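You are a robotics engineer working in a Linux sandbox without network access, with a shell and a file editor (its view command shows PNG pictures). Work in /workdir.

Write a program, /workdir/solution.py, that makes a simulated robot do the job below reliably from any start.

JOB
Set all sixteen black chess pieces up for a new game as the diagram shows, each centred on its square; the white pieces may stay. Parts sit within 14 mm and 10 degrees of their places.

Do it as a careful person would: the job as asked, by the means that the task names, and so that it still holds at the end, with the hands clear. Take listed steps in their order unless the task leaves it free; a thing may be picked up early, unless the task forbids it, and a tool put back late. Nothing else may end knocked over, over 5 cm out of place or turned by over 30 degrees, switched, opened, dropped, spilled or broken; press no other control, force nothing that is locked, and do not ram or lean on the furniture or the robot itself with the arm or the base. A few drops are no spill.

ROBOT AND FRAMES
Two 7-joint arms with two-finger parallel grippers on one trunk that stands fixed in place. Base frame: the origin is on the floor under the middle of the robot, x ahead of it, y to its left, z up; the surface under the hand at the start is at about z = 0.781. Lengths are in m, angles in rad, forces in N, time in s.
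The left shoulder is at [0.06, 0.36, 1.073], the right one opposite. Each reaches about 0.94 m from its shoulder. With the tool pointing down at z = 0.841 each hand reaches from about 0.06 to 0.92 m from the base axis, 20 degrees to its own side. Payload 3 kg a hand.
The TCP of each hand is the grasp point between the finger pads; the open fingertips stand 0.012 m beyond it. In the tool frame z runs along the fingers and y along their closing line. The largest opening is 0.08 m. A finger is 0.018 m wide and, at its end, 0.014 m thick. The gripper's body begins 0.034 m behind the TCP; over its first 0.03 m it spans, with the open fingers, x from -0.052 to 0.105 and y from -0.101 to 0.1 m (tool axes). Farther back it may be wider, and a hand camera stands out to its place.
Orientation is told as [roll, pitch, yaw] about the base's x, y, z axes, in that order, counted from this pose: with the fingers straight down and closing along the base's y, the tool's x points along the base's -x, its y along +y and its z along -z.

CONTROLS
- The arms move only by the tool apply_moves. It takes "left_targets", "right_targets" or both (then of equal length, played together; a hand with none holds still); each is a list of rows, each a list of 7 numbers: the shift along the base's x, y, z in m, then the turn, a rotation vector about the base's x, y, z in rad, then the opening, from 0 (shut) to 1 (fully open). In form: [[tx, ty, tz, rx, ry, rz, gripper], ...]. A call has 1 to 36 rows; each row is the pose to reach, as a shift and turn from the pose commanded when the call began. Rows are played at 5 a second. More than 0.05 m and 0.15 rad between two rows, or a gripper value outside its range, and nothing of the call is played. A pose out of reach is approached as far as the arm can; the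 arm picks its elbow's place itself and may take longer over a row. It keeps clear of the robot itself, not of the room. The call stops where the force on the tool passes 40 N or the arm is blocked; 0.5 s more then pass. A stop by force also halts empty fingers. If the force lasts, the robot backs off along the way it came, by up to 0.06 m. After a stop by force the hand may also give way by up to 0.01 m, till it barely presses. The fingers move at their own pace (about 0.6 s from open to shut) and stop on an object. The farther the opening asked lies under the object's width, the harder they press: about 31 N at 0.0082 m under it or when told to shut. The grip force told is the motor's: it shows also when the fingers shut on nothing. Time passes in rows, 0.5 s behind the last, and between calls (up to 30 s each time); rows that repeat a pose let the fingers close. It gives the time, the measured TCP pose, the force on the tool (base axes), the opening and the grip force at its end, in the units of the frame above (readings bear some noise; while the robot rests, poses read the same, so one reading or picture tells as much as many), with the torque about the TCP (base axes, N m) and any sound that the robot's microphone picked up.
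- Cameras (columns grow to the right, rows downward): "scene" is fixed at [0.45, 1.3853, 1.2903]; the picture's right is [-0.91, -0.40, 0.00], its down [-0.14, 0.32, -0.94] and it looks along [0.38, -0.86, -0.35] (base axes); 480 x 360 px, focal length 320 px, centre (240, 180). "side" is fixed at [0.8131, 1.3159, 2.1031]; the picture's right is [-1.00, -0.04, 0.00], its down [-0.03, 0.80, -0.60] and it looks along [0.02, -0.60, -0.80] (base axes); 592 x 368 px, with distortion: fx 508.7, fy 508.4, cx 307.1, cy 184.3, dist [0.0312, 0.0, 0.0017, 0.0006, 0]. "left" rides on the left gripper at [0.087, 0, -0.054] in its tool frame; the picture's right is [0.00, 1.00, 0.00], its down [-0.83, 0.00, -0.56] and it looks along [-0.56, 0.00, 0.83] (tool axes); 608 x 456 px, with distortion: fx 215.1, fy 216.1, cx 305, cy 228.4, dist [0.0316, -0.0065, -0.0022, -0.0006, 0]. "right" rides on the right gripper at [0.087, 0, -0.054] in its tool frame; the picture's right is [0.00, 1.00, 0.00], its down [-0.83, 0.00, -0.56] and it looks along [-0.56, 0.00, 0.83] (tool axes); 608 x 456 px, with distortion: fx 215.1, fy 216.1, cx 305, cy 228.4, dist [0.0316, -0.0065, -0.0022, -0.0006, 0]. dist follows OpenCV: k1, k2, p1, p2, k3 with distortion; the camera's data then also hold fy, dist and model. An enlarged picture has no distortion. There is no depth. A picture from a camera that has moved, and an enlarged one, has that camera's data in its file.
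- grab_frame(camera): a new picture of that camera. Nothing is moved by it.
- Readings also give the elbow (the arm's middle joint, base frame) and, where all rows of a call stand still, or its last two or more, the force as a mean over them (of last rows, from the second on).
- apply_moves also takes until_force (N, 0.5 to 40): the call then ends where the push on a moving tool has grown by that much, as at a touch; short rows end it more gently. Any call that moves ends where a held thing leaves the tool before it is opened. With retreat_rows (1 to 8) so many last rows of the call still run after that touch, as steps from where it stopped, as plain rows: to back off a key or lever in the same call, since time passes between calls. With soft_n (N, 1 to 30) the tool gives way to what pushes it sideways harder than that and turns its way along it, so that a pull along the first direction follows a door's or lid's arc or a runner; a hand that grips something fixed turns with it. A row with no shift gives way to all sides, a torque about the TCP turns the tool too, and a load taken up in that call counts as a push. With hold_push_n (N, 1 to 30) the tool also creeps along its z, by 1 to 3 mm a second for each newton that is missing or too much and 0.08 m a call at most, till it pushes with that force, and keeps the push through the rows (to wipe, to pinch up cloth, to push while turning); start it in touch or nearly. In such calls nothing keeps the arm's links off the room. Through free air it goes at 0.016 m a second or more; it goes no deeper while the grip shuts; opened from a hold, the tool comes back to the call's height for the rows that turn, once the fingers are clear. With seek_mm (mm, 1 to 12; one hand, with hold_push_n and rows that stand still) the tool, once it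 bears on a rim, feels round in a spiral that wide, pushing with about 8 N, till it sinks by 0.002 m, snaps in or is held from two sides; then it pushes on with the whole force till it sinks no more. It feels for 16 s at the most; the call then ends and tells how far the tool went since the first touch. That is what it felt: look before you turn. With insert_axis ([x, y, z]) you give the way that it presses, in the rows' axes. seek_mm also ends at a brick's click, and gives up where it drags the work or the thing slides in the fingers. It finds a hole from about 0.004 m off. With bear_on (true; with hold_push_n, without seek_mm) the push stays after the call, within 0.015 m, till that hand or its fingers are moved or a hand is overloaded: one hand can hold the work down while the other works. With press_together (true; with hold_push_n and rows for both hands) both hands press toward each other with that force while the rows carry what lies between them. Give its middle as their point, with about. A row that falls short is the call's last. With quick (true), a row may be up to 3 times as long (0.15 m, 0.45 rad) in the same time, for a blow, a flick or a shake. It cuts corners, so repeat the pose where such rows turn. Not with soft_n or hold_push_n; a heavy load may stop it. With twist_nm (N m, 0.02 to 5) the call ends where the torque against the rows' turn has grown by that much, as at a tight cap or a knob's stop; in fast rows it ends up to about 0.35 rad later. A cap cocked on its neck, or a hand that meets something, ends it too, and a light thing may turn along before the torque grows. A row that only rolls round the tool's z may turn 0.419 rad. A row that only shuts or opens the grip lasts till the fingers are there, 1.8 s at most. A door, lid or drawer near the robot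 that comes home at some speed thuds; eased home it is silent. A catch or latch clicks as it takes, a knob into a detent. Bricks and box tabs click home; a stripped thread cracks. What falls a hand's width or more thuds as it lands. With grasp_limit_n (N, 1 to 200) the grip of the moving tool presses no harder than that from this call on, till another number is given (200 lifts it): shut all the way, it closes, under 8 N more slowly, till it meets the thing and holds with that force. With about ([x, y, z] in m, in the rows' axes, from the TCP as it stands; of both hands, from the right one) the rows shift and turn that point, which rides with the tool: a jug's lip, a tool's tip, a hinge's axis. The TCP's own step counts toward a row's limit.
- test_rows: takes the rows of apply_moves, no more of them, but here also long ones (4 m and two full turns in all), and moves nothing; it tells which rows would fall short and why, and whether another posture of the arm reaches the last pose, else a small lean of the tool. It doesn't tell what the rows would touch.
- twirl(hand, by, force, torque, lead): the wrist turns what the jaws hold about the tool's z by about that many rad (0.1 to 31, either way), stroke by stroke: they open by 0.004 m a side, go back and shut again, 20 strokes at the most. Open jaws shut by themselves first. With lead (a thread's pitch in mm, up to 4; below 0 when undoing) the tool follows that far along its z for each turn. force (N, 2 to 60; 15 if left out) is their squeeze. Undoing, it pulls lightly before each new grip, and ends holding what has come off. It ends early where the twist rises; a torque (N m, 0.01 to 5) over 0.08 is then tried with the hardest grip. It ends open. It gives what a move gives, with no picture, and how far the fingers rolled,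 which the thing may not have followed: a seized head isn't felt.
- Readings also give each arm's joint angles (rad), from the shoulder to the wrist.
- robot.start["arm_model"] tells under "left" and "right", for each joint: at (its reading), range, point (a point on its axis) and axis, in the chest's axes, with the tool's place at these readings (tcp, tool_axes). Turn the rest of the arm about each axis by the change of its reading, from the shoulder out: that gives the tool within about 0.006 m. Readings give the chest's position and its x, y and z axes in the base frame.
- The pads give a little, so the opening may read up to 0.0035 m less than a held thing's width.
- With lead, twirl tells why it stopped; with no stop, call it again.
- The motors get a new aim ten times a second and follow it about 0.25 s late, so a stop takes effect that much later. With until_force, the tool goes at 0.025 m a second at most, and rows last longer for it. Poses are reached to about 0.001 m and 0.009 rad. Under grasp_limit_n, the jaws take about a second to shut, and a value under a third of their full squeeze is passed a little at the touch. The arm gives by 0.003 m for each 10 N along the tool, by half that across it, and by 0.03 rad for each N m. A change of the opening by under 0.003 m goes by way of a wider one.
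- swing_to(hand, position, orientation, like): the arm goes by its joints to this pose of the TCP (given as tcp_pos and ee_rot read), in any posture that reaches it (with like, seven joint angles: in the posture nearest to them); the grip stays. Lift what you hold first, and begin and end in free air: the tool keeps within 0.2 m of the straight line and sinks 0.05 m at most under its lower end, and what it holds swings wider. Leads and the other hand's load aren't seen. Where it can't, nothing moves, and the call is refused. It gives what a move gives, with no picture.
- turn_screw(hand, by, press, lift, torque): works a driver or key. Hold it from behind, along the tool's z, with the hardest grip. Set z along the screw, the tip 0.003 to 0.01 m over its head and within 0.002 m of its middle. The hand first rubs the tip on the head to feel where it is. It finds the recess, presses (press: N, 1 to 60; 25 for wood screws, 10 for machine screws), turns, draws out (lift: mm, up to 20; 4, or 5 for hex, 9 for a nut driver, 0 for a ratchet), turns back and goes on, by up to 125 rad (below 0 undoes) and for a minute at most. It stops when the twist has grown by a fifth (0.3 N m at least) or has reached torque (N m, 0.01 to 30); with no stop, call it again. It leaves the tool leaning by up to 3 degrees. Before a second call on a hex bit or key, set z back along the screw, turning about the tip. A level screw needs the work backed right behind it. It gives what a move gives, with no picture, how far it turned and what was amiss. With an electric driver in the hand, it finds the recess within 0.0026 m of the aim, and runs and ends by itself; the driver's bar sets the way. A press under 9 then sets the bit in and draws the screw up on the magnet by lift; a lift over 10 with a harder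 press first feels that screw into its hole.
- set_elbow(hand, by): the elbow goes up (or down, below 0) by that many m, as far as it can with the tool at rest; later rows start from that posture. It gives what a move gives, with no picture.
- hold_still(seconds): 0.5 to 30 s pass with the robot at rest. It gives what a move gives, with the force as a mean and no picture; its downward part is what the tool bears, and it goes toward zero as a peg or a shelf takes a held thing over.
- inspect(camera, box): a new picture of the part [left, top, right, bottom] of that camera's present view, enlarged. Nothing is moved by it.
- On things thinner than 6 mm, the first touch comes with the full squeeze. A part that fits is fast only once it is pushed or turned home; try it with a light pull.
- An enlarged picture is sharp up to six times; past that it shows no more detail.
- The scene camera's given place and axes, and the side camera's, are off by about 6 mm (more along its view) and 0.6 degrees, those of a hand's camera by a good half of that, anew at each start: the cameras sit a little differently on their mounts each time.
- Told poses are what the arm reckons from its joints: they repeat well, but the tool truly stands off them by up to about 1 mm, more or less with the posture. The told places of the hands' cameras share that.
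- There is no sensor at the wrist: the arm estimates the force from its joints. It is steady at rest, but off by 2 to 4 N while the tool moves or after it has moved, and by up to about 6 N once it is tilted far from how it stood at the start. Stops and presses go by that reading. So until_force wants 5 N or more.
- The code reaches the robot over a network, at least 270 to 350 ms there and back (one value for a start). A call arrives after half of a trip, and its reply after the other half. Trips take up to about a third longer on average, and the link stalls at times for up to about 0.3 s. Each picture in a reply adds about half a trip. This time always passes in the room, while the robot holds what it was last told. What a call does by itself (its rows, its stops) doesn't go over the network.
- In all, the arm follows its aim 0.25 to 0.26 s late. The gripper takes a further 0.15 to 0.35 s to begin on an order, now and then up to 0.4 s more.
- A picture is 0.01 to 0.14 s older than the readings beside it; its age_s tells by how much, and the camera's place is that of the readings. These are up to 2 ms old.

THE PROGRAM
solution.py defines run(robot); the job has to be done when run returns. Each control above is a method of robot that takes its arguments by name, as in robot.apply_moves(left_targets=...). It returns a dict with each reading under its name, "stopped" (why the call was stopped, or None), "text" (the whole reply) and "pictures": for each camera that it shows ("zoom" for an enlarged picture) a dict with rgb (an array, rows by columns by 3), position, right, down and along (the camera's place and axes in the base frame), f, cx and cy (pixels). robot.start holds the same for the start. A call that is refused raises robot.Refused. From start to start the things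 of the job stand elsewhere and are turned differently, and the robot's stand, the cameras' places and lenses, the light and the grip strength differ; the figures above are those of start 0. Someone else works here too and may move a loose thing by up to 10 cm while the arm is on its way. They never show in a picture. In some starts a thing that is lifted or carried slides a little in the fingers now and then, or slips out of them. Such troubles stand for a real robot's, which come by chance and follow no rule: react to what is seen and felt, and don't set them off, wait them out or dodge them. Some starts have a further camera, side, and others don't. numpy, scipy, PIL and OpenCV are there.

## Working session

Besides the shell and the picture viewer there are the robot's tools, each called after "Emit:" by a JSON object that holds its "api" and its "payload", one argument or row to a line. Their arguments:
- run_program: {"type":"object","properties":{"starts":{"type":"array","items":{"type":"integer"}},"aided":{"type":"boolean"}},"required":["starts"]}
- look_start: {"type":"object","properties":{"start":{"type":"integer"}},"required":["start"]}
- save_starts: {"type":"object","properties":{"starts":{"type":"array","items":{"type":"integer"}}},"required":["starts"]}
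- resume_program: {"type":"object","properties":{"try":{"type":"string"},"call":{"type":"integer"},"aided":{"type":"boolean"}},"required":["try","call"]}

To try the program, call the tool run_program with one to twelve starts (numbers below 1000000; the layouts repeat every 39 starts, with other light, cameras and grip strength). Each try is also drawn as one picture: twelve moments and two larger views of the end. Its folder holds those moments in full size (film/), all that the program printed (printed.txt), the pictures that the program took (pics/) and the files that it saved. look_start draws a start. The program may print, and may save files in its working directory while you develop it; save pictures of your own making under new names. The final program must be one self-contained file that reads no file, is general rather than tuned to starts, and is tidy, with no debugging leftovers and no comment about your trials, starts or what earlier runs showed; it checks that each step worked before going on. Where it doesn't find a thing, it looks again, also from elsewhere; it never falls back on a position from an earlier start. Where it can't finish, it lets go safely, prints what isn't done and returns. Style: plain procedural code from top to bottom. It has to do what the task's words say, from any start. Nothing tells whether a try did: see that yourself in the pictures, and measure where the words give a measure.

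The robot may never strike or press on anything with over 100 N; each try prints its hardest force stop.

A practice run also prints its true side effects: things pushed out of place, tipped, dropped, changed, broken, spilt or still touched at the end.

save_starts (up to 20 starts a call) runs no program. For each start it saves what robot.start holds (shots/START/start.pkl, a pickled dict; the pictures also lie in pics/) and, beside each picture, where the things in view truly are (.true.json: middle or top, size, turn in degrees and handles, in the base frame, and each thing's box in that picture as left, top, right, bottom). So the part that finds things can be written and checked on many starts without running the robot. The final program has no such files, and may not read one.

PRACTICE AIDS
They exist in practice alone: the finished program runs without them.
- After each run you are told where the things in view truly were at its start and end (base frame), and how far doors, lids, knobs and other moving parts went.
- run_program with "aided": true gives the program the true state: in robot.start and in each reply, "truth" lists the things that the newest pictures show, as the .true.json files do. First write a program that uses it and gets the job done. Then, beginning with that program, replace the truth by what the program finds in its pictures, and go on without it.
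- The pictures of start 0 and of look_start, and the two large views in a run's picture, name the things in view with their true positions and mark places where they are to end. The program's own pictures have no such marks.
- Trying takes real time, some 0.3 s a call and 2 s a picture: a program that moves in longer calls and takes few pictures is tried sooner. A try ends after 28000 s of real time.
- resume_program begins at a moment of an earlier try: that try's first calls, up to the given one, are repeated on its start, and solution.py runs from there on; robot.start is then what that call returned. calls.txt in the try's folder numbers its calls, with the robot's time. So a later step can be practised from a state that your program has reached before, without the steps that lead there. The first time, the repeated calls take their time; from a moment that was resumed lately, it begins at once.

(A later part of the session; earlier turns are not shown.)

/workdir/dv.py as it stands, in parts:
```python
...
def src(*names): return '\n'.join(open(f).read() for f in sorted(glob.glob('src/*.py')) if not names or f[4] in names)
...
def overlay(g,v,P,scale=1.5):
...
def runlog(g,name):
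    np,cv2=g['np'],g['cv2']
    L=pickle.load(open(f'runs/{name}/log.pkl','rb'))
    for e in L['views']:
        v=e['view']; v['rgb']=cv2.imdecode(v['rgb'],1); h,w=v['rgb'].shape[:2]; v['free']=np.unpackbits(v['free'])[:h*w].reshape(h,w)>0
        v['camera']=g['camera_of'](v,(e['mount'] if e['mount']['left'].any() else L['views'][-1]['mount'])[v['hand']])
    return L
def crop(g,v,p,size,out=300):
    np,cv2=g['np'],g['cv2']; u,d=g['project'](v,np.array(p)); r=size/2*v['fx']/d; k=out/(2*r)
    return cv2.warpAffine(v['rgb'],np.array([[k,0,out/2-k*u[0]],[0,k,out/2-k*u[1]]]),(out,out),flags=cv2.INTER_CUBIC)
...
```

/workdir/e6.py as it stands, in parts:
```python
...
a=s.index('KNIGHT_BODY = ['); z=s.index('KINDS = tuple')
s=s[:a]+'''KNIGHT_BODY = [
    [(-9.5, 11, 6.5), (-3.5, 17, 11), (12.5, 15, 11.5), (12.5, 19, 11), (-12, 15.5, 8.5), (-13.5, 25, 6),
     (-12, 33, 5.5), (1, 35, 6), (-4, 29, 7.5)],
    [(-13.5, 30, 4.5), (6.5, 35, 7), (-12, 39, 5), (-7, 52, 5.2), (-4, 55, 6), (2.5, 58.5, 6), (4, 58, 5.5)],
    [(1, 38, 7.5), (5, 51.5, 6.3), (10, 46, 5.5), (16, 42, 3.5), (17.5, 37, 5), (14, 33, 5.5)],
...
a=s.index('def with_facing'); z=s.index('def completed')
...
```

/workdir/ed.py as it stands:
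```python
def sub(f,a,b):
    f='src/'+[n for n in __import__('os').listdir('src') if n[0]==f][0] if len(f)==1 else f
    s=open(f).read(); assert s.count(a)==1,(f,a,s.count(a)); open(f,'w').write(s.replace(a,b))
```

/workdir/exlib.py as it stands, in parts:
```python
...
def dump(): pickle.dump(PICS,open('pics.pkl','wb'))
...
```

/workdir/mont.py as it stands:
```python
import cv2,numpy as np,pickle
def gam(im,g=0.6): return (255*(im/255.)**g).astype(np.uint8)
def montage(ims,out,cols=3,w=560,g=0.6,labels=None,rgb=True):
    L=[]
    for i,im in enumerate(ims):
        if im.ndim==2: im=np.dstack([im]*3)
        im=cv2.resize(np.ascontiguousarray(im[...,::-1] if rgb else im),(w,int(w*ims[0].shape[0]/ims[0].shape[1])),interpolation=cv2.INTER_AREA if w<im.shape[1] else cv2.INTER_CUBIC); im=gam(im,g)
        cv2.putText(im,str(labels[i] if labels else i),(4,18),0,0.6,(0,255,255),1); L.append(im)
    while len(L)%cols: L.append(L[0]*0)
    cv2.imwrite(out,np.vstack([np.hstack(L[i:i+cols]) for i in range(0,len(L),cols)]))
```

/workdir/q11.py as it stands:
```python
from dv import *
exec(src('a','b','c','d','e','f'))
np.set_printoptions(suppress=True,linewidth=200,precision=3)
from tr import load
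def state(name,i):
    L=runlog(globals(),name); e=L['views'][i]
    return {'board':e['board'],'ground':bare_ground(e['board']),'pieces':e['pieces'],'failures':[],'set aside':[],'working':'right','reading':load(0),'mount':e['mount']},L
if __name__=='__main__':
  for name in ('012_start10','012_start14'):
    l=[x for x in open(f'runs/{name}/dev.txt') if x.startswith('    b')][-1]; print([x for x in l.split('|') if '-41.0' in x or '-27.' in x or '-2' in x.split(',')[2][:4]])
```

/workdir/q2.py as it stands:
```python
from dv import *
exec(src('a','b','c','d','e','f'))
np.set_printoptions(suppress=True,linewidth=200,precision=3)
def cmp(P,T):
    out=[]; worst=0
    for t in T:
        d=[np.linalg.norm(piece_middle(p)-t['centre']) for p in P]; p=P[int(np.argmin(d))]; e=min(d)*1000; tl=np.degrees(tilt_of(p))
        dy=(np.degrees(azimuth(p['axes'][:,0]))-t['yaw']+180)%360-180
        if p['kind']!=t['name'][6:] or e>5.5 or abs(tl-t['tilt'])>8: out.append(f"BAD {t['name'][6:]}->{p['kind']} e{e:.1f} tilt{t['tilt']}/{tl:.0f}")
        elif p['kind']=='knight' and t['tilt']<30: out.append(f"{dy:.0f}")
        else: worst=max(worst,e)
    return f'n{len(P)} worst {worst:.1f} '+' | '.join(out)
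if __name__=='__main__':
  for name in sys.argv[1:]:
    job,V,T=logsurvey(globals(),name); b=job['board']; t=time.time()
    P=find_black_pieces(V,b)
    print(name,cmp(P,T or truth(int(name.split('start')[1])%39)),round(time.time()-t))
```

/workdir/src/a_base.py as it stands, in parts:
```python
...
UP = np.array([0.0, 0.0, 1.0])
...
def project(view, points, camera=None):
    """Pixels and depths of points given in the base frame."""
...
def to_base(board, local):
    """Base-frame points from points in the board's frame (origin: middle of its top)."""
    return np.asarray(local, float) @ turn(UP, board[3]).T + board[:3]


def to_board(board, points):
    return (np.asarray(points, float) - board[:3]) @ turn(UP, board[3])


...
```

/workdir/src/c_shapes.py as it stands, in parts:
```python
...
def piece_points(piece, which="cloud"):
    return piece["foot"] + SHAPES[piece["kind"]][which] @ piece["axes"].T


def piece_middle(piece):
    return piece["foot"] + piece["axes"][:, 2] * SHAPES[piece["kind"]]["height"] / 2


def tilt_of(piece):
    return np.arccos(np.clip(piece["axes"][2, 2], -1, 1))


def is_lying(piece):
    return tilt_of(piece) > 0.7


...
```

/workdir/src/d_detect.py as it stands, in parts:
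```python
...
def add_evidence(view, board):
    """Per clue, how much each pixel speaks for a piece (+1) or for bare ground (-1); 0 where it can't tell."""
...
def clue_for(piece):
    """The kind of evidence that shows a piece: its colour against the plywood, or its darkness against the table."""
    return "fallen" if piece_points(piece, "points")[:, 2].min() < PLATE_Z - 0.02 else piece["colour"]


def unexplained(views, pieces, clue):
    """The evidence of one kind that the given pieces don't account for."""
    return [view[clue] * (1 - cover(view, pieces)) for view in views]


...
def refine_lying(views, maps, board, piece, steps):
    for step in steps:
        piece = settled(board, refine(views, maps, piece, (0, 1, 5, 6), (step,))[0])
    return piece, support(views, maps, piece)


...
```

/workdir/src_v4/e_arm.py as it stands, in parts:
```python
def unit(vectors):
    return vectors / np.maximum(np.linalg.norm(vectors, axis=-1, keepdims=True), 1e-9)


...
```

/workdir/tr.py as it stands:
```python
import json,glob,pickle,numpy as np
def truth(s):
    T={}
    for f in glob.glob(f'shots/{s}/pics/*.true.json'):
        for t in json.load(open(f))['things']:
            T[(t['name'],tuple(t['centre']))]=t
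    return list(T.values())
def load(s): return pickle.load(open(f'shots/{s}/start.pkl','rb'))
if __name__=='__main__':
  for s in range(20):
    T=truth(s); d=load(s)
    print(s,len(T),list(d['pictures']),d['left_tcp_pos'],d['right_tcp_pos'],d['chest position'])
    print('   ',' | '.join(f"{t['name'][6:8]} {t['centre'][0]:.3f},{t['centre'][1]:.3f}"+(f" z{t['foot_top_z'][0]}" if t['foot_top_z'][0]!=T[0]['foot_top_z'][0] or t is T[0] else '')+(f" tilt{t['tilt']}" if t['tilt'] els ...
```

```bash
cd /workdir; grep -n -E "MOVE|FAILED|SURVEY|pick|STOP" runs/016_start62/dev.txt | cut -c1-200 | head -60; cat dv.py
```

```text
1:[32s #20] SURVEY None views 0.. board [ 0.8   -0.1    0.791  0.001] cpu 44 black 16 todo 16
4:[32s #20] MOVE bpawn [-103.9, -240.7, 3.5] tilt 100 az -85 stand right -> [-135.0, -189.0] yaw 95>-45 lean 42>-45 cost 6.0
6:    pick True err [-0.3  0.1 -0.8] [-0.1  0.1] gap 13.7 exp 14.8 F [-1.5, -0.5, 1.1] q [-0.59  0.85  0.48  1.71  0.46  0.89 -2.15]
9:[93s #34] MOVE bbishop [-146.2, -93.2, 0.0] tilt 0 square right -> [-189.0, -81.0] yaw -30>-30 lean -10>-10 cost 0.4
11:    pick True err [-0.  -0.  -0.8] [ 0. -0.] gap 13.4 exp 14.4 F [-0.7, 1.3, 1.5] q [ 0.45  0.58 -0.22  1.85  0.32  0.87  0.56]
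14:[114s #43] MOVE brook [-194.2, -5.6, 0.0] tilt 0 square right -> [-189.0, -189.0] yaw -30>-30 lean -10>-10 cost 1.2
16:    pick True err [ 0.1  0.3 -0.8] [-0.   0.1] gap 17.8 exp 20.0 F [-0.9, 0.7, 1.1] q [ 0.55  0.54 -0.14  1.93  0.3   0.8   0.72]
19:[138s #52] MOVE bking [-209.0, 134.9, 0.0] tilt 0 square right -> [-189.0, -27.0] yaw -30>-30 lean -10>-10 cost 0.8
21:    pick True err [ 0.7 -0.1  0.3] [-0.1 -0.3] gap 16.6 exp 17.6 F [0.7, -0.3, 0.1] q [ 0.68  0.63 -0.08  1.69  0.27  0.91  0.96]
24:[162s #61] MOVE bknight [-93.3, -131.2, 0.0] tilt 0 az -36 square right -> [-189.0, -135.0] yaw -36>90 lean -10>-10 cost 2.1
26:    pick True err [-0.4  0.5  0.3] [-0.1  0.3] gap 14.4 exp 15.0 F [-1.6, 0.9, 2.1] q [ 0.35  0.7  -0.21  1.66  0.32  0.94  0.6 ]
29:[188s #71] MOVE bknight [-4.4, 249.0, 5.5] tilt 106 az 94 lie left -> [-189.0, 81.0] yaw -86>-45 lean 0>0 cost 15.5
31:    pick True err [0.1 0.1 0.1] [-0.3 -0.1] gap 27.1 exp 29.0 F [0.3, 0.2, 0.8] q [-0.09  1.18  0.62  1.09 -0.66  1.06 -0.82]
34:[215s #82] MOVE bknight [-169.7, 63.8, 15.3] tilt 103 az 134 stand right -> [-81.0, -135.0] yaw 134>120 lean -48>43 cost 11.9
36:[230s #86] MOVE bknight [-172.1, 67.7, 15.3] tilt 104 az 134 lie right -> [-255.0, 135.0] yaw 134>135 lean -0>-0 cost 14.3
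38:    pick True err [-0.2  0.7  0.3] [-0.1  0.1] gap 30.0 exp 31.1 F [-1.2, -0.2, 0.9] q [ 0.35  0.69  0.25  1.83 -0.25  0.66 -1.6 ]
41:[251s #95] MOVE bknight [-233.7, 115.2, 5.4] tilt 105 az 134 lie right -> [-189.0, 81.0] yaw 134>135 lean -0>-0 cost 13.8
43:    pick True err [-0.2 -0.5 -0.5] [-0.2  0.4] gap 30.0 exp 31.0 F [-1.3, -0.1, 1.1] q [ 0.44  0.66  0.25  1.91 -0.26  0.6  -1.47]
46:[270s #104] MOVE bknight [-167.6, 61.6, 15.3] tilt 104 az 134 lie right -> [-255.0, 135.0] yaw 134>135 lean -0>-0 cost 14.4
48:    pick True err [-0.2  0.1  0.6] [ 0.  -0.1] gap 30.0 exp 31.1 F [0.3, 0.3, 0.0] q [ 0.34  0.69  0.24  1.82 -0.26  0.66 -1.61]
51:[291s #113] MOVE bknight [-231.3, 116.5, 4.9] tilt 104 az 134 lie right -> [-189.0, 81.0] yaw 134>135 lean -0>-0 cost 13.6
53:    pick True err [ 0.8 -0.4  0.2] [-0.   0.1] gap 30.2 exp 32.0 F [-0.7, 0.8, 1.4] q [ 0.44  0.67  0.26  1.9  -0.28  0.61 -1.47]
56:[310s #122] MOVE bknight [-169.5, 62.3, 15.2] tilt 105 az 134 lie right -> [-255.0, 135.0] yaw 134>135 lean -0>-0 cost 14.4
58:    pick True err [-0.5 -0.5 -0.8] [-0.2 -0.3] gap 30.2 exp 32.0 F [-0.8, 1.3, 0.6] q [ 0.34  0.69  0.25  1.83 -0.26  0.66 -1.61]
61:[330s #131] MOVE bknight [-232.7, 113.5, 4.9] tilt 104 az 134 lie right -> [-189.0, 81.0] yaw 134>135 lean -0>-0 cost 13.6
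63:    pick True err [ 0.1 -0.3 -0.3] [-0.3  0.3] gap 30.7 exp 32.2 F [0.6, -0.8, 1.8] q [ 0.44  0.66  0.26  1.91 -0.28  0.6  -1.45]
66:[348s #140] MOVE bknight [-168.5, 65.8, 15.0] tilt 104 az 137 lie right -> [-255.0, 135.0] yaw 137>135 lean -0>-0 cost 14.3
68:    pick True err [-0.5  0.1 -0.3] [0.2 0.1] gap 30.2 exp 31.8 F [-1.1, 0.1, 1.1] q [ 0.33  0.69  0.26  1.82 -0.27  0.66 -1.65]
71:[369s #149] MOVE bknight [-234.8, 116.2, 5.0] tilt 104 az 133 lie right -> [-189.0, 81.0] yaw 133>135 lean -0>-0 cost 13.7
73:    pick True err [-0.1 -0.5 -0.7] [0.1 0. ] gap 30.5 exp 32.0 F [-0.7, 0.5, 3.2] q [ 0.44  0.67  0.26  1.9  -0.29  0.61 -1.44]
76:[387s #158] MOVE bknight [-169.1, 63.3, 15.2] tilt 105 az 136 lie right -> [-255.0, 135.0] yaw 136>135 lean -0>-0 cost 14.4
78:    pick True err [-0.1 -0.6 -0.8] [-0.2  0. ] gap 30.5 exp 31.9 F [-0.9, 0.4, 0.9] q [ 0.32  0.69  0.26  1.83 -0.27  0.66 -1.63]
81:[406s #167] MOVE bknight [-234.1, 114.1, 5.0] tilt 104 az 133 lie right -> [-189.0, 81.0] yaw 133>135 lean -0>-0 cost 13.7
83:    pick True err [-0.4  0.3 -0.1] [-0.3  0.4] gap 30.5 exp 32.1 F [0.2, 0.0, 2.9] q [ 0.43  0.66  0.27  1.91 -0.28  0.6  -1.46]
86:[425s #176] MOVE bknight [-168.9, 62.2, 15.2] tilt 105 az 135 lie right -> [-255.0, 135.0] yaw 135>135 lean -0>-0 cost 14.4
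88:    pick True err [-0.5 -0.8 -0.9] [ 0.3 -0. ] gap 30.5 exp 31.9 F [-1.8, -0.5, 4.9] q [ 0.3   0.7   0.28  1.83 -0.29  0.66 -1.61]
91:[444s #185] MOVE bknight [-234.5, 114.0, 5.0] tilt 104 az 132 lie right -> [-189.0, 81.0] yaw 132>135 lean -0>-0 cost 13.7
93:    pick True err [-0.7 -0.3 -0.7] [0.1 0.2] gap 30.5 exp 32.0 F [-0.5, 0.3, 1.8] q [ 0.42  0.67  0.28  1.91 -0.3   0.61 -1.41]
96:[464s #194] MOVE bknight [-170.6, 63.9, 15.2] tilt 105 az 135 lie right -> [-255.0, 135.0] yaw 135>135 lean -0>-0 cost 14.4
98:    pick True err [-0.  0. -0.] [0.2 0.1] gap 30.0 exp 31.0 F [-0.8, 0.4, 3.0] q [ 0.3   0.69  0.29  1.83 -0.3   0.66 -1.6 ]
101:[483s #203] MOVE bknight [-233.7, 114.7, 5.3] tilt 105 az 133 lie right -> [-189.0, 81.0] yaw 133>135 lean -0>-0 cost 13.8
103:    pick True err [ 0.2  0.1 -0.1] [0.1 0.2] gap 30.0 exp 32.1 F [-1.3, 0.4, 1.7] q [ 0.4   0.67  0.3   1.9  -0.32  0.61 -1.45]
106:[502s #212] MOVE bknight [-169.9, 61.7, 15.5] tilt 105 az 132 lie right -> [-255.0, 81.0] yaw 132>135 lean -0>-0 cost 14.5
108:    pick True err [-0.4  0.5  0.2] [0.1 0. ] gap 30.0 exp 31.0 F [-0.9, -0.3, 2.3] q [ 0.3   0.7   0.28  1.82 -0.29  0.66 -1.55]
111:[556s #241] SURVEY None views 51.. board [ 0.8   -0.1    0.791 -0.001] cpu 39 black 16 todo 11
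114:[556s #241] MOVE bpawn [-97.7, 82.6, 0.0] tilt 0 square left -> [-135.0, 81.0] yaw -60>-60 lean 0>0 cost 2.2
116:    pick True err [ 0.2  0.8 -0.2] [-0.2 -0.2] gap 13.2 exp 14.8 F [0.7, 0.7, 0.5] q [-0.02  1.15  0.86  1.25 -0.88  1.12 -0.14]
119:[601s #250] MOVE bpawn [-109.5, 178.2, 0.0] tilt 0 square left -> [-135.0, 189.0] yaw -60>-60 lean 0>0 cost 2.2
121:    pick True err [0.5 0.5 0.4] [0.2 0.3] gap 13.7 exp 14.8 F [1.9, -1.0, 0.4] q [-0.28  1.02  0.89  1.57 -0.9   1.   -0.16]
124:[618s #259] MOVE bpawn [-53.4, 149.5, 0.0] tilt 0 square left -> [-135.0, 135.0] yaw -60>-60 lean 0>0 cost 2.3
126:    pick True err [0.4 1.2 0.3] [-0.2  0.2] gap 13.7 exp 14.8 F [1.0, 0.1, 1.9] q [-0.1   1.17  0.84  1.2  -0.86  1.13 -0.27]
129:[635s #268] MOVE bpawn [-98.5, 34.3, 0.0] tilt 0 square left -> [-135.0, 27.0] yaw -105>-105 lean 10>10 cost 2.5
131:    pick True err [0.4 0.1 0.5] [-0.1  0. ] gap 13.7 exp 14.8 F [2.3, 0.1, 0.8] q [-0.02  1.28  1.    1.14 -0.89  1.1  -0.96]
134:[653s #277] MOVE bpawn [-27.8, -188.3, 0.0] tilt 0 square right -> [-135.0, -135.0] yaw 15>-45 lean -10>-10 cost 3.7
136:    pick True err [0.4 0.4 0.5] [0.2 0.1] gap 13.7 exp 14.8 F [0.1, -0.1, 2.6] q [-0.07  0.95  0.26  1.25 -0.27  1.15 -0.03]
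139:[680s #288] MOVE brook [-16.7, 74.7, 0.0] tilt 0 square right -> [-189.0, 189.0] yaw 0>-15 lean 10>10 cost 3.7
141:    pick True err [-0.3  0.4  0.8] [0.2 0. ] gap 17.8 exp 20.0 F [-0.7, -1.3, 2.2] q [ 0.29  1.02  0.25  1.14 -0.36  0.86  0.62]
144:[700s #297] MOVE bqueen [28.7, -21.7, 0.0] tilt 0 square right -> [-189.0, 27.0] yaw 60>120 lean 20>20 cost 4.3
146:    pick True err [-0.2  0.6 -0.5] [0.2 0.1] gap 17.0 exp 17.6 F [-1.1, -1.2, 1.3] q [-0.12  1.06  0.58  1.22 -0.33  0.74 -0.69]
149:[721s #306] MOVE bpawn [-9.3, -138.0, 0.0] tilt 0 square right -> [-135.0, -81.0] yaw 135>135 lean 0>0 cost 4.2
import glob,pickle,time,sys,json
from tr import truth
from mont import montage,gam
def src(*names): return '\n'.join(open(f).read() for f in sorted(glob.glob('src/*.py')) if not names or f[4] in names)
STARTS=[4,8,13,22,23,25,28,35]
def survey(g,s,raw=False):
    d=pickle.load(open(glob.glob(f'runs/006_start{s}/survey.pkl')[0],'rb'))
    np=g['np']; job={'mount':{h:np.zeros(6) for h in g['HANDS']},'board':d['board']}; V=[]
    for sh in d['shots']:
        job['reading']=sh['reading']
        if sh['box'] or raw: V.append(g['make_view'](job,sh['hand'],sh['picture']))
    return job,V
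def overlay(g,v,P,scale=1.5):
    np,cv2=g['np'],g['cv2']
    im=cv2.resize(gam(v['rgb']),None,fx=scale,fy=scale)
    for p in P:
        m=g['cover'](v,[p]); cs,_=cv2.findContours(cv2.resize(m,None,fx=scale,fy=scale,interpolation=0),cv2.RETR_LIST,cv2.CHAIN_APPROX_NONE)
        cv2.drawContours(im,cs,-1,(255,0,0) if p['colour']=='black' else (0,120,255),1)
        u=g['project'](v,p['foot'])[0]*scale
        if abs(u).max()<3000: cv2.putText(im,'N' if p['kind']=='knight' else p['kind'][0].upper(),(int(u[0]),int(u[1])),0,0.45,(0,255,0),1)
    return im
def compare(g,P,T):
    np=g['np']; out=[]; worst=0
    for t in T:
        d=[np.linalg.norm(g['piece_middle'](p)-t['centre']) for p in P]; p=P[int(np.argmin(d))]; e=min(d)*1000; tl=np.degrees(g['tilt_of'](p))
        yaw=np.degrees(np.arctan2(p['axes'][1,0],p['axes'][0,0])); dy=(yaw-t['yaw']+180)%360-180
        if p['kind']!=t['name'][6:] or e>2.5 or abs(tl-t['tilt'])>3 or t['tilt']>5 or (p['kind']=='knight' and abs(dy)>5): out.append(f"{t['name'][6:]}->{p['kind']} e{e:.1f} tilt{t['tilt']}/{tl:.0f}"+(f" dyaw{dy:.0f}" if p['kind']=='knight' else ''))
        else: worst=max(worst,e)
    return f'n{len(P)} worst {worst:.1f} '+' | '.join(out)
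def runlog(g,name):
    np,cv2=g['np'],g['cv2']
    L=pickle.load(open(f'runs/{name}/log.pkl','rb'))
    for e in L['views']:
        v=e['view']; v['rgb']=cv2.imdecode(v['rgb'],1); h,w=v['rgb'].shape[:2]; v['free']=np.unpackbits(v['free'])[:h*w].reshape(h,w)>0
        v['camera']=g['camera_of'](v,(e['mount'] if e['mount']['left'].any() else L['views'][-1]['mount'])[v['hand']])
    return L
def crop(g,v,p,size,out=300):
    np,cv2=g['np'],g['cv2']; u,d=g['project'](v,np.array(p)); r=size/2*v['fx']/d; k=out/(2*r)
    return cv2.warpAffine(v['rgb'],np.array([[k,0,out/2-k*u[0]],[0,k,out/2-k*u[1]]]),(out,out),flags=cv2.INTER_CUBIC)
def logsurvey(g,name,k=0):
    np=g['np']; L=runlog(g,name); a,z=L['surveys'][k]; E=L['views'][a:z]; V=[e['view'] for e in E]
    job={'board':E[0]['board'].copy(),'mount':E[0]['mount']}; g['calibrate'](job,V); b=job['board']
    for v in V: g['add_evidence'](v,b)
    T=E[-1]['truth']; T=T['things'] if isinstance(T,dict) else T
    return job,V,T
```

```bash
cd /workdir; grep -n -B12 -A12 "STOP" runs/016_start52/dev.txt | cut -c1-260 | head -70
```

```text
1-[36s #20] SURVEY None views 0.. board [ 0.8   -0.     0.791 -0.   ] cpu 24 black 16 todo 16
2-    bqueen [37.4, -28.0, 0.0] tilt 0 | bbishop [18.2, 32.2, 0.0] tilt 0 | brook [-32.5, 60.3, 0.0] tilt 0 | bking [-158.9, 125.8, 0.0] tilt 0 | bknight [-101.3, -131.3, 0.0] tilt 0 az -21 | bbishop [-124.1, -73.7, 0.0] tilt 0 | brook [-187.7, -54.2, 0.0] til
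3-    q [array([-0.47,  0.25,  0.  ,  1.96, -0.  ,  0.93, -0.46]), array([-0.2 ,  0.4 ,  0.41,  1.71, -0.08,  1.01, -0.93])]
4-[36s #20] MOVE bknight [-13.8, 255.0, 4.5] tilt 91 az 93 lie left -> [-255.0, 81.0] yaw -87>45 lean -12>-12 cost 10.8
5-    confirm v8 True shift [1.3 1.1] purity 0.96 stray 25 bknight [-12.6, 256.0, 4.7] tilt 92 az 93  TRUE black knight d [ 0.3  1.  -2.4] yaw 33.0 tilt 92
6-    pick False err [-0.2 -0.1 -0.9] [0.4 0.1] gap 0.0 exp 15.0 F [1.8, -0.2, 3.0] q [-0.04  0.96  0.24  1.33 -0.49  0.96 -1.12]
7-    letgo at [-14.5, 295.9, 4.2] [-87.  -11.9] gap 0.0 F [1.8, -0.2, 3.0] q [-0.04  0.96  0.24  1.33 -0.49  0.96 -1.12]
8:[72s #25]     STOP stopped in row 1 (left hand): the force on the tool passed its limit at 40 N (the readings are from after the 
9-[76s #27]   FAILED
10-[109s #47] SURVEY None views 9.. board [ 0.8   -0.     0.791  0.001] cpu 35 black 16 todo 16
11-    bqueen [37.4, -28.2, 0.0] tilt 0 | bbishop [18.2, 32.6, 0.0] tilt 0 | brook [-32.5, 60.4, 0.0] tilt 0 | bking [-158.9, 125.8, 0.0] tilt 0 | bknight [-101.0, -131.3, 0.0] tilt 0 az -20 | bbishop [-124.1, -73.7, 0.0] tilt 0 | brook [-187.4, -54.5, 0.0] ti
12-    q [array([-0.48,  0.5 ,  0.75,  1.68, -0.29,  1.04, -0.8 ]), array([-0.68,  0.25,  0.23,  1.96, -0.07,  0.93, -0.42])]
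13-[109s #47] MOVE bknight [-55.2, 227.2, 4.7] tilt 92 az 96 lie left -> [-255.0, 135.0] yaw -84>-45 lean -12>-12 cost 10.7
14-    confirm v17 True shift [0.  0.3] purity 0.95 stray 60 bknight [-55.2, 227.5, 4.6] tilt 92 az 96  TRUE black knight d [-1.1  0.3 -2.4] yaw 167.0 tilt 91
15-    pick True err [-0.5  0.2 -0.6] [ 0.1 -0.1] gap 15.8 exp 15.0 F [0.0, -0.5, 0.1] q [-0.16  0.88  0.42  1.53 -0.66  0.94 -0.9 ]
16-    letgo at [-262.5, 142.5, 4.7] [-44.9 -11.8] gap 15.8 F [-0.5, 0.1, -0.3] q [-0.07  0.56  0.5   2.13 -0.48  0.77  0.  ]
17-    confirm v18 True shift [3.4 1.5] purity 0.97 stray 69 bknight [-231.0, 115.8, 4.5] tilt 92 az 137  TRUE black knight d [ 1.   0.5 -2.6] yaw 75.0 tilt 92
18-[162s #57] MOVE bknight [-231.0, 115.8, 4.5] tilt 92 az 137 stand right -> [-255.0, 135.0] yaw 137>150 lean -48>31 cost 7.4
19-    confirm v19 True shift [-1.7  0.3] purity 0.95 stray 20 bknight [-232.7, 116.1, 4.7] tilt 92 az 136  TRUE black knight d [-0.4  1.1 -2.3] yaw 75.0 tilt 92
20-    pick True err [ 0.6 -0.2 -0.7] [-0.1  0.2] gap 17.2 exp 16.7 F [0.3, -2.5, 0.2] q [ 0.63  1.05  0.53  1.35 -1.31  1.44 -0.76]
21:[188s #65]     STOP stopped in row 5 (right hand): the force on the tool changed by as much as was asked; the commanded pose now l
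22-[188s #65]     travel False right stopped stopped in row 5 (right hand): the force on the tool changed by as much as was asked; the commanded pose now lies on the row's line, as far along as the tool got at [0.54  0.138 0.825 2.622 0.546] goal [0.539 0.138 
23-    letgo at [-260.5, 138.5, 34.2] [150.2  31.3] gap 17.2 F [0.5, -1.3, 0.6] q [-0.04  1.29  1.1   1.38 -0.59  1.17 -1.66]
24-    confirm v20 True shift [0.3 0.4] purity 0.84 stray 30 bknight [-254.7, 135.4, -10.0] tilt 0 az -28  TRUE black knight d [-1.5  1.  -0.8] yaw -27.0 tilt 0
25-[193s #69] MOVE brook [-187.4, -54.5, 0.0] tilt 0 square right -> [-189.0, -189.0] yaw 150>150 lean 10>10 cost 0.7
26-    confirm v21 True shift [ 0.4 -0.7] purity 0.81 stray 5 brook [-187.0, -55.2, 0.0] tilt 0  TRUE black rook d [ 0.4 -0.6 -0.5] yaw -39.0 tilt 0
27-    pick True err [ 0.1 -0.5 -0.9] [-0.3 -0.2] gap 17.5 exp 20.0 F [0.2, -1.3, 0.7] q [-0.41  1.    1.04  1.77 -0.82  1.03 -1.68]
28-    letgo at [-188.3, -189.2, 48.3] [150.1   9.9] gap 17.5 F [0.9, -1.6, 0.8] q [-0.73  0.92  1.09  1.96 -0.84  0.99 -1.84]
29-    confirm v22 True shift [-0.3  0.7] purity 0.79 stray 43 brook [-189.3, -188.3, 0.0] tilt 0  TRUE black rook d [ 0.2 -0.7 -0.5] yaw -38.0 tilt 0
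30-[212s #78] MOVE bbishop [-124.1, -73.7, 0.0] tilt 0 square right -> [-189.0, -81.0] yaw 150>150 lean 10>10 cost 0.4
31-    confirm v23 True shift [ 0.7 -0.7] purity 0.92 stray 6 bbishop [-123.4, -74.4, 0.0] tilt 0  TRUE black bishop d [-0.  -0.7  0. ] yaw -89.0 tilt 0
32-    pick True err [ 0.5 -0.9 -0.1] [-0.2 -0.1] gap 13.5 exp 14.4 F [0.6, -0.3, 1.1] q [-0.35  1.08  1.01  1.52 -0.8   1.14 -1.81]
33-    letgo at [-188.0, -81.5, 53.7] [150.3  10. ] gap 13.5 F [0.4, -1.3, 0.0] q [-0.48  0.98  1.06  1.82 -0.82  1.03 -1.72]
```

```bash
cd /workdir; ls runs/016_start52 runs/016_start52/film; sed -n 20,30p runs/016_start52/calls.txt | cut -c1-700
```

```text
runs/016_start52:
calls.txt
dev.txt
film
film.png
log.pkl
pics
printed.txt
solution.py

runs/016_start52/film:
00_0s.png
01_27s.png
02_71s.png
03_100s.png
04_150s.png
05_190s.png
06_229s.png
07_286s.png
08_343s.png
09_428s.png
10_502s.png
11_592s.png
20 36.2 s inspect
21 65.5 s apply_moves
22 65.9 s inspect
23 69.5 s apply_moves
24 70.9 s apply_moves
25 72.3 s apply_moves
26 73.8 s apply_moves
27 75.7 s apply_moves
28 77.0 s set_elbow
29 80.5 s apply_moves
30 81.5 s apply_moves
```

View /workdir/runs/016_start52/film/02_71s.png

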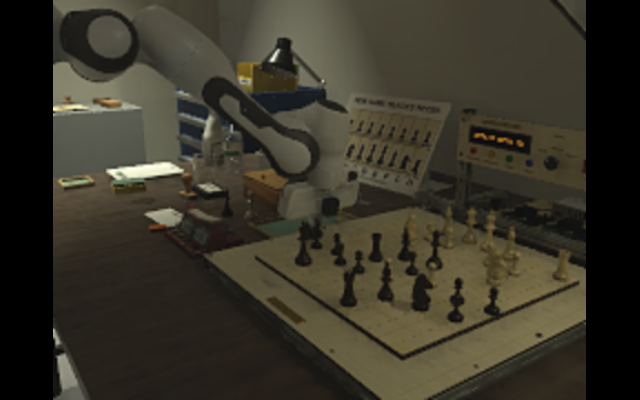

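```bash
cd /workdir; cat runs/016_start52/printed.txt | cut -c1-1500 | head -30
```

```text
All sixteen black pieces stand on their squares.
surveys 3 moves 19 failed 1 sounds 0 stops 1 elbow 1.1229 swings 0
```

```bash
cd /workdir; cat > q26.py <<'E'
from q11 import *
job,L=state('016_start52',8)
ims=[]
for i in (8,17):
    v=L['views'][i]['view']; im=gam(v['rgb']).copy()
    for p in [(-.0145,.296,.004),(-.0145,.2945,-.01),(-.05,.2945,-.01),(.02,.2945,-.01)]:
        u=project(v,to_base(job['board'],p))[0]; cv2.circle(im,tuple(u.astype(int)),2,(255,0,0),-1)
    ims.append(im)
cv2.imwrite('v/a.png',np.hstack(ims)[...,::-1])
for i in (8,9,12,16,17):
    T=L['views'][i]['truth']; T=T['things'] if isinstance(T,dict) else T
    print(i,[(t['name'],(to_board(job['board'],t['centre'])*1000).round(0).tolist(),t['yaw'],t['tilt']) for t in T if to_board(job['board'],t['centre'])[1]>.2])
E
python q26.py
```

```text
8 [('black knight', [-14.0, 284.0, 6.0], 33.0, 92)]
9 [('black knight', [-57.0, 256.0, 6.0], 167.0, 91)]
12 [('black knight', [-57.0, 256.0, 6.0], 167.0, 91)]
16 [('black knight', [-57.0, 256.0, 6.0], 167.0, 91)]
17 [('black knight', [-57.0, 256.0, 6.0], 167.0, 91)]
```

View /workdir/v/a.png

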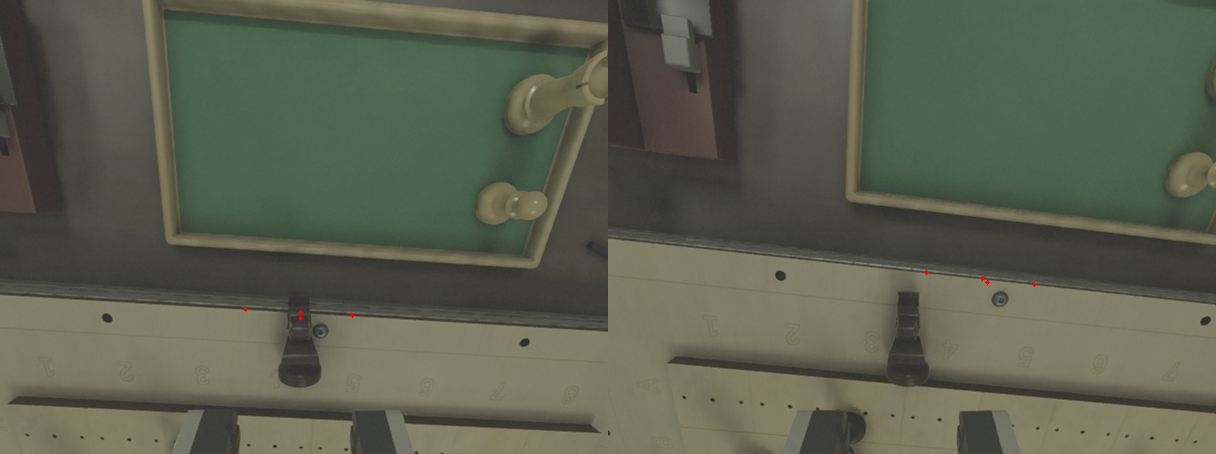

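```bash
cd /workdir; sed -n 29,45p runs/016_start62/dev.txt | cut -c1-220; cat q25.py; grep -h "confirm" runs/01[2-6]*/dev.txt | grep "TRUE black knight" | awk '{print $NF}' | sort -n | uniq -c
```

```text
[188s #71] MOVE bknight [-4.4, 249.0, 5.5] tilt 106 az 94 lie left -> [-189.0, 81.0] yaw -86>-45 lean 0>0 cost 15.5
    confirm v18 True shift [ 2.6 -2.7] purity 0.97 stray 37 bknight [-1.8, 246.3, 4.8] tilt 103 az 103  TRUE black knight d [ 0.9 -0.8 -2.8] yaw -168.0 tilt 99
    pick True err [0.1 0.1 0.1] [-0.3 -0.1] gap 27.1 exp 29.0 F [0.3, 0.2, 0.8] q [-0.09  1.18  0.62  1.09 -0.66  1.06 -0.82]
    letgo at [-171.1, 64.1, 20.8] [-44.7  -0. ] gap 27.1 F [2.0, -0.3, 1.4] q [ 0.12  0.9   0.6   1.57 -0.61  0.86  0.17]
    confirm v19 True shift [-1.   2.8] purity 0.94 stray 7 bknight [-169.7, 63.8, 15.3] tilt 103 az 134  TRUE black knight d [ 1.5  2.1 -2.4] yaw -136.0 tilt 99
[215s #82] MOVE bknight [-169.7, 63.8, 15.3] tilt 103 az 134 stand right -> [-81.0, -135.0] yaw 134>120 lean -48>43 cost 11.9
    confirm v20 True shift [-2.4  4. ] purity 0.93 stray 15 bknight [-172.1, 67.7, 15.3] tilt 104 az 134  TRUE black knight d [-0.8  5.9 -2.9] yaw -136.0 tilt 99
[230s #86] MOVE bknight [-172.1, 67.7, 15.3] tilt 104 az 134 lie right -> [-255.0, 135.0] yaw 134>135 lean -0>-0 cost 14.3
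    confirm v21 True shift [-0.4 -0.3] purity 0.96 stray 0 bknight [-172.5, 67.4, 15.3] tilt 104 az 134  TRUE black knight d [-1.2  5.6 -2.9] yaw -136.0 tilt 99
    pick True err [-0.2  0.7  0.3] [-0.1  0.1] gap 30.0 exp 31.1 F [-1.2, -0.2, 0.9] q [ 0.35  0.69  0.25  1.83 -0.25  0.66 -1.6 ]
    letgo at [-264.5, 141.7, 8.7] [135.   -0.1] gap 30.0 F [-0.2, -0.7, 1.0] q [ 0.44  0.65  0.26  1.92 -0.28  0.61 -1.47]
    confirm v22 True shift [ 1.9 -0.3] purity 0.97 stray 11 bknight [-233.7, 115.2, 5.4] tilt 105 az 134  TRUE black knight d [-0.2  5.4 -3.2] yaw -137.0 tilt 99
[251s #95] MOVE bknight [-233.7, 115.2, 5.4] tilt 105 az 134 lie right -> [-189.0, 81.0] yaw 134>135 lean -0>-0 cost 13.8
    confirm v23 True shift [-0.7  0. ] purity 0.97 stray 15 bknight [-234.4, 115.2, 5.4] tilt 105 az 134  TRUE black knight d [-0.9  5.4 -3.2] yaw -137.0 tilt 99
    pick True err [-0.2 -0.5 -0.5] [-0.2  0.4] gap 30.0 exp 31.0 F [-1.3, -0.1, 1.1] q [ 0.44  0.66  0.25  1.91 -0.26  0.6  -1.47]
    letgo at [-197.3, 86.9, 18.9] [135.4  -0. ] gap 30.0 F [0.0, 0.6, 0.8] q [ 0.32  0.68  0.26  1.83 -0.26  0.67 -1.63]
    confirm v24 True shift [1.3 0.7] purity 0.96 stray 0 bknight [-167.6, 61.6, 15.3] tilt 104 az 134  TRUE black knight d [-1.   6.  -2.9] yaw -136.0 tilt 99
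from q2 import *
name,k=sys.argv[1].split(':'); job,V,T=logsurvey(globals(),name,int(k)); b=job['board']
def pc(p): return f"{p['kind']} {(to_board(b,p['foot'])*1000).round(1)} tilt {np.degrees(tilt_of(p)):.0f} az {np.degrees(azimuth(p['axes'][:,2])):.0f} face z {p['axes'][2,0]:.2f}"
P=find_black_pieces(V,b); p=[p for p in P if is_lying(p)][0]; M=unexplained(V,[o for o in P if o is not p],'black')
t=min(T,key=lambda x:np.linalg.norm(piece_middle(p)-x['centre'])); print(t,pc(p),support(V,M,p))
for s in range(0,360,45):
    q,g=refine_lying(V,M,b,dict(p,axes=p['axes']@turn(UP,np.radians(s))),(0.005,0.0025,0.0015,0.0007)); print(s,pc(q),round(g))
montage([crop(globals(),dict(v,rgb=overlay(globals(),v,[p],1)),t['centre'],0.13) for v in V],'m.png',cols=4,w=300,g=1)
    182 0
      1 24
      6 84
      2 86
      1 91
      3 92
     19 98
     14 99
```

```bash
cd /workdir; cat > q27.py <<'E'
from q11 import *
job,L=state('016_start62',8)
ims=[]
for i in (18,19,21,22,23):
    e=L['views'][i]; v=e['view']; n=L['views'][i+1]['pieces'] if i!=18 else e['pieces']
    p=[q for q in e['pieces'] if q['kind']=='knight' and is_lying(q)][0]
    T=e['truth']; T=T['things'] if isinstance(T,dict) else T
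    t=min(T,key=lambda x:np.linalg.norm(piece_middle(p)-x['centre']))
    print(i,p['axes'][2].round(2),t)
    ims+= [crop(globals(),v,t['centre'],0.10), crop(globals(),dict(v,rgb=overlay(globals(),v,[p],1)),t['centre'],0.10)]
montage([gam(i) if k%2==0 else i for k,i in enumerate(ims)],'m.png',cols=4,w=300,g=1)
E
python q27.py
```

```text
18 [-0.12  0.95 -0.28] {'name': 'black knight', 'centre': [0.791, 0.175, 0.792], 'size': [0.032, 0.029, 0.059], 'yaw': -168.0, 'tilt': 99, 'foot_top_z': [0.772, 0.812]}
19 [-0.26  0.94 -0.23] {'name': 'black knight', 'centre': [0.609, -0.018, 0.802], 'size': [0.032, 0.029, 0.059], 'yaw': -136.0, 'tilt': 99, 'foot_top_z': [0.783, 0.821]}
21 [-0.06  0.97 -0.24] {'name': 'black knight', 'centre': [0.609, -0.018, 0.802], 'size': [0.032, 0.029, 0.059], 'yaw': -136.0, 'tilt': 99, 'foot_top_z': [0.783, 0.821]}
22 [-0.06  0.97 -0.24] {'name': 'black knight', 'centre': [0.547, 0.03, 0.792], 'size': [0.032, 0.029, 0.059], 'yaw': -137.0, 'tilt': 99, 'foot_top_z': [0.773, 0.811]}
23 [-0.    0.97 -0.26] {'name': 'black knight', 'centre': [0.547, 0.03, 0.792], 'size': [0.032, 0.029, 0.059], 'yaw': -137.0, 'tilt': 99, 'foot_top_z': [0.773, 0.811]}
```

View /workdir/m.png

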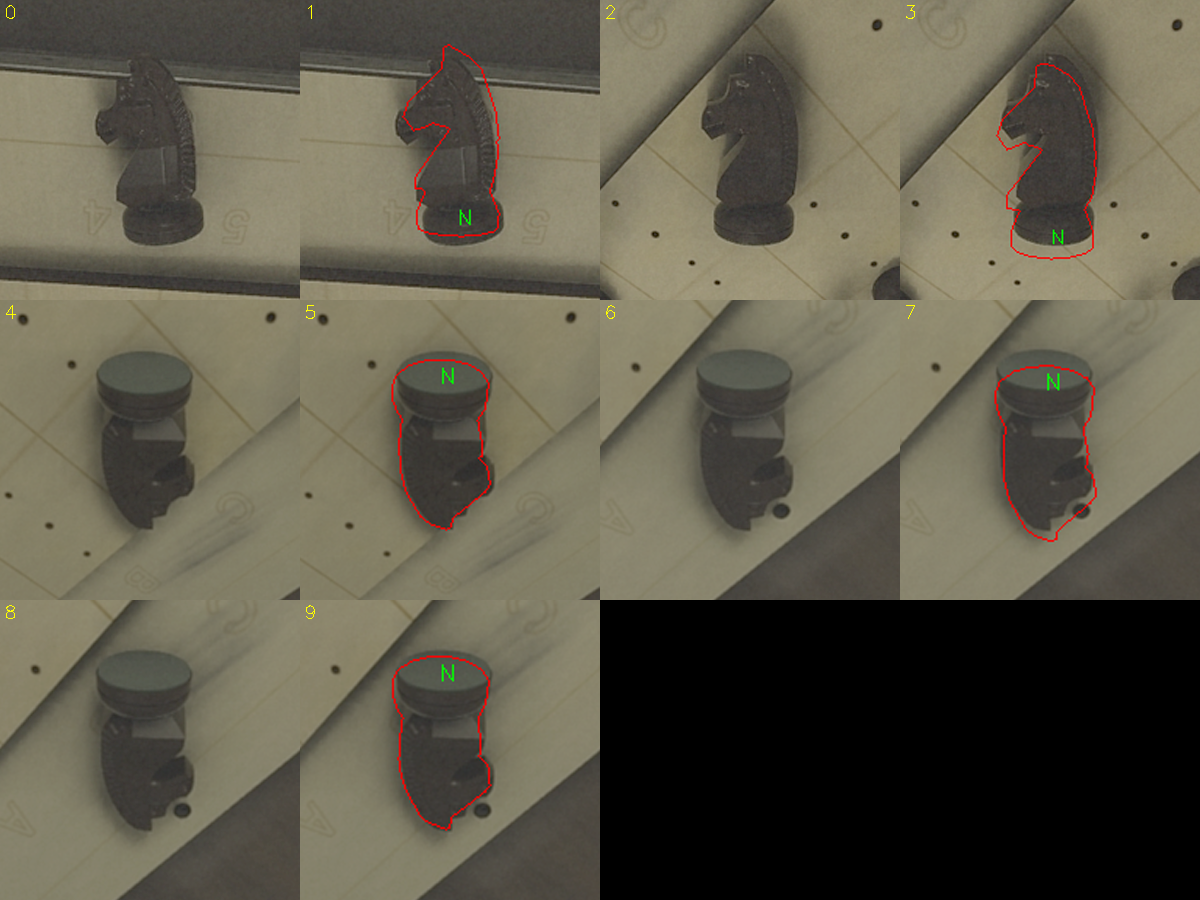

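```bash
cd /workdir; rm -rf src_v5; cp -r src src_v5; cat > q28.py <<'E'
# confirm-fits of lying pieces vs truth
from dv import *
import re,os
exec(src('a','b','c','d','e','f'))
np.set_printoptions(suppress=True,linewidth=200,precision=2)
if not os.path.exists('lying.pkl'):
    C=[]
    for d in sorted(glob.glob('runs/01[2-6]_*')):
        if not os.path.exists(d+'/log.pkl'): continue
        ids=[int(m.group(1)) for l in open(d+'/dev.txt') for m in [re.match(r'    confirm v(\d+) True.*TRUE black.*tilt (\d+)',l)] if m and int(m.group(2))>60][:4]
        if not ids: continue
        L=runlog(globals(),d[5:])
        for i in ids:
            e=L['views'][i]
            if e['truth']: C.append((d[5:],i,e))
    pickle.dump(C,open('lying.pkl','wb'))
C=pickle.load(open('lying.pkl','rb')); R=[]
t0=time.time()
for name,i,e in C:
    v=e['view']; b=e['board']; add_evidence(v,b); T=e['truth']; T=T['things'] if isinstance(T,dict) else T
    ly=[p for p in e['pieces'] if is_lying(p)]
    if not ly: continue
    p=min(ly,key=lambda p:np.linalg.norm(p['foot']-v['tool'][0]))
    M=unexplained([v],[o for o in e['pieces'] if o is not p],clue_for(p))
    q,_=refine_lying([v],M,b,p,(0.003,0.0015,0.0007,0.0003))
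    t=min(T,key=lambda x:np.linalg.norm(piece_middle(q)-x['centre'])); d=(piece_middle(q)-t['centre'])*1000
    ax=unit(q['axes'][:,2]*(1,1,0)); sole=q['axes'][:,2]@unit(q['foot']-v['camera'][0])
    R.append((sole,d@ax,d@np.cross(UP,ax),d[2],np.degrees(tilt_of(q))-t['tilt'],q['kind']=='knight'))
    if len(sys.argv)>1: print(name,i,q['kind'],np.array(R[-1]))
R=np.array(R)
for lab,m in (('sole seen',R[:,0]>0.15),('not',R[:,0]<=0.15)):
  for k in (0,1):
    r=R[m&(R[:,5]==k)]; print(lab,'knight' if k else 'other',len(r),'mean',r[:,1:5].mean(0),'sd',r[:,1:5].std(0),'max',abs(r[:,1:5]).max(0))
print(time.time()-t0)
E
python q28.py
python - <<'E'
from ed import sub
sub('d','(piece_points(piece)[::2] - weight)','(piece_points(piece) - weight)')
E
python q28.py
```

```text
sole seen other 30 mean [ 1.94 -0.31 -0.31  0.6 ] sd [3.42 3.39 0.73 0.78] max [11.16  9.04  2.89  3.93]
sole seen knight 5 mean [ 4.27 -0.92 -1.9   3.12] sd [1.75 1.41 1.52 3.81] max [6.41 3.55 2.92 7.1 ]
not other 43 mean [ 0.9  -1.07 -0.23  0.42] sd [1.49 1.33 0.39 0.49] max [5.6  5.41 0.73 1.01]
not knight 5 mean [ 0.08 -0.72 -2.52  1.89] sd [0.7  1.14 0.17 1.85] max [1.03 2.53 2.83 4.13]
20.317519903182983
sole seen other 30 mean [ 1.94 -0.31 -0.3   0.57] sd [3.43 3.39 0.7  0.66] max [11.16  9.04  2.89  3.  ]
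sole seen knight 5 mean [ 3.6  -1.05  0.21  0.19] sd [1.78 1.57 1.97 2.94] max [6.19 3.56 2.51 4.61]
not other 43 mean [ 0.9  -1.07 -0.23  0.42] sd [1.49 1.33 0.39 0.49] max [5.6  5.41 0.73 1.01]
not knight 5 mean [ 1.19 -0.55 -0.84  0.73] sd [0.67 1.13 1.64 1.55] max [2.36 1.94 2.42 2.21]
18.567317962646484
```

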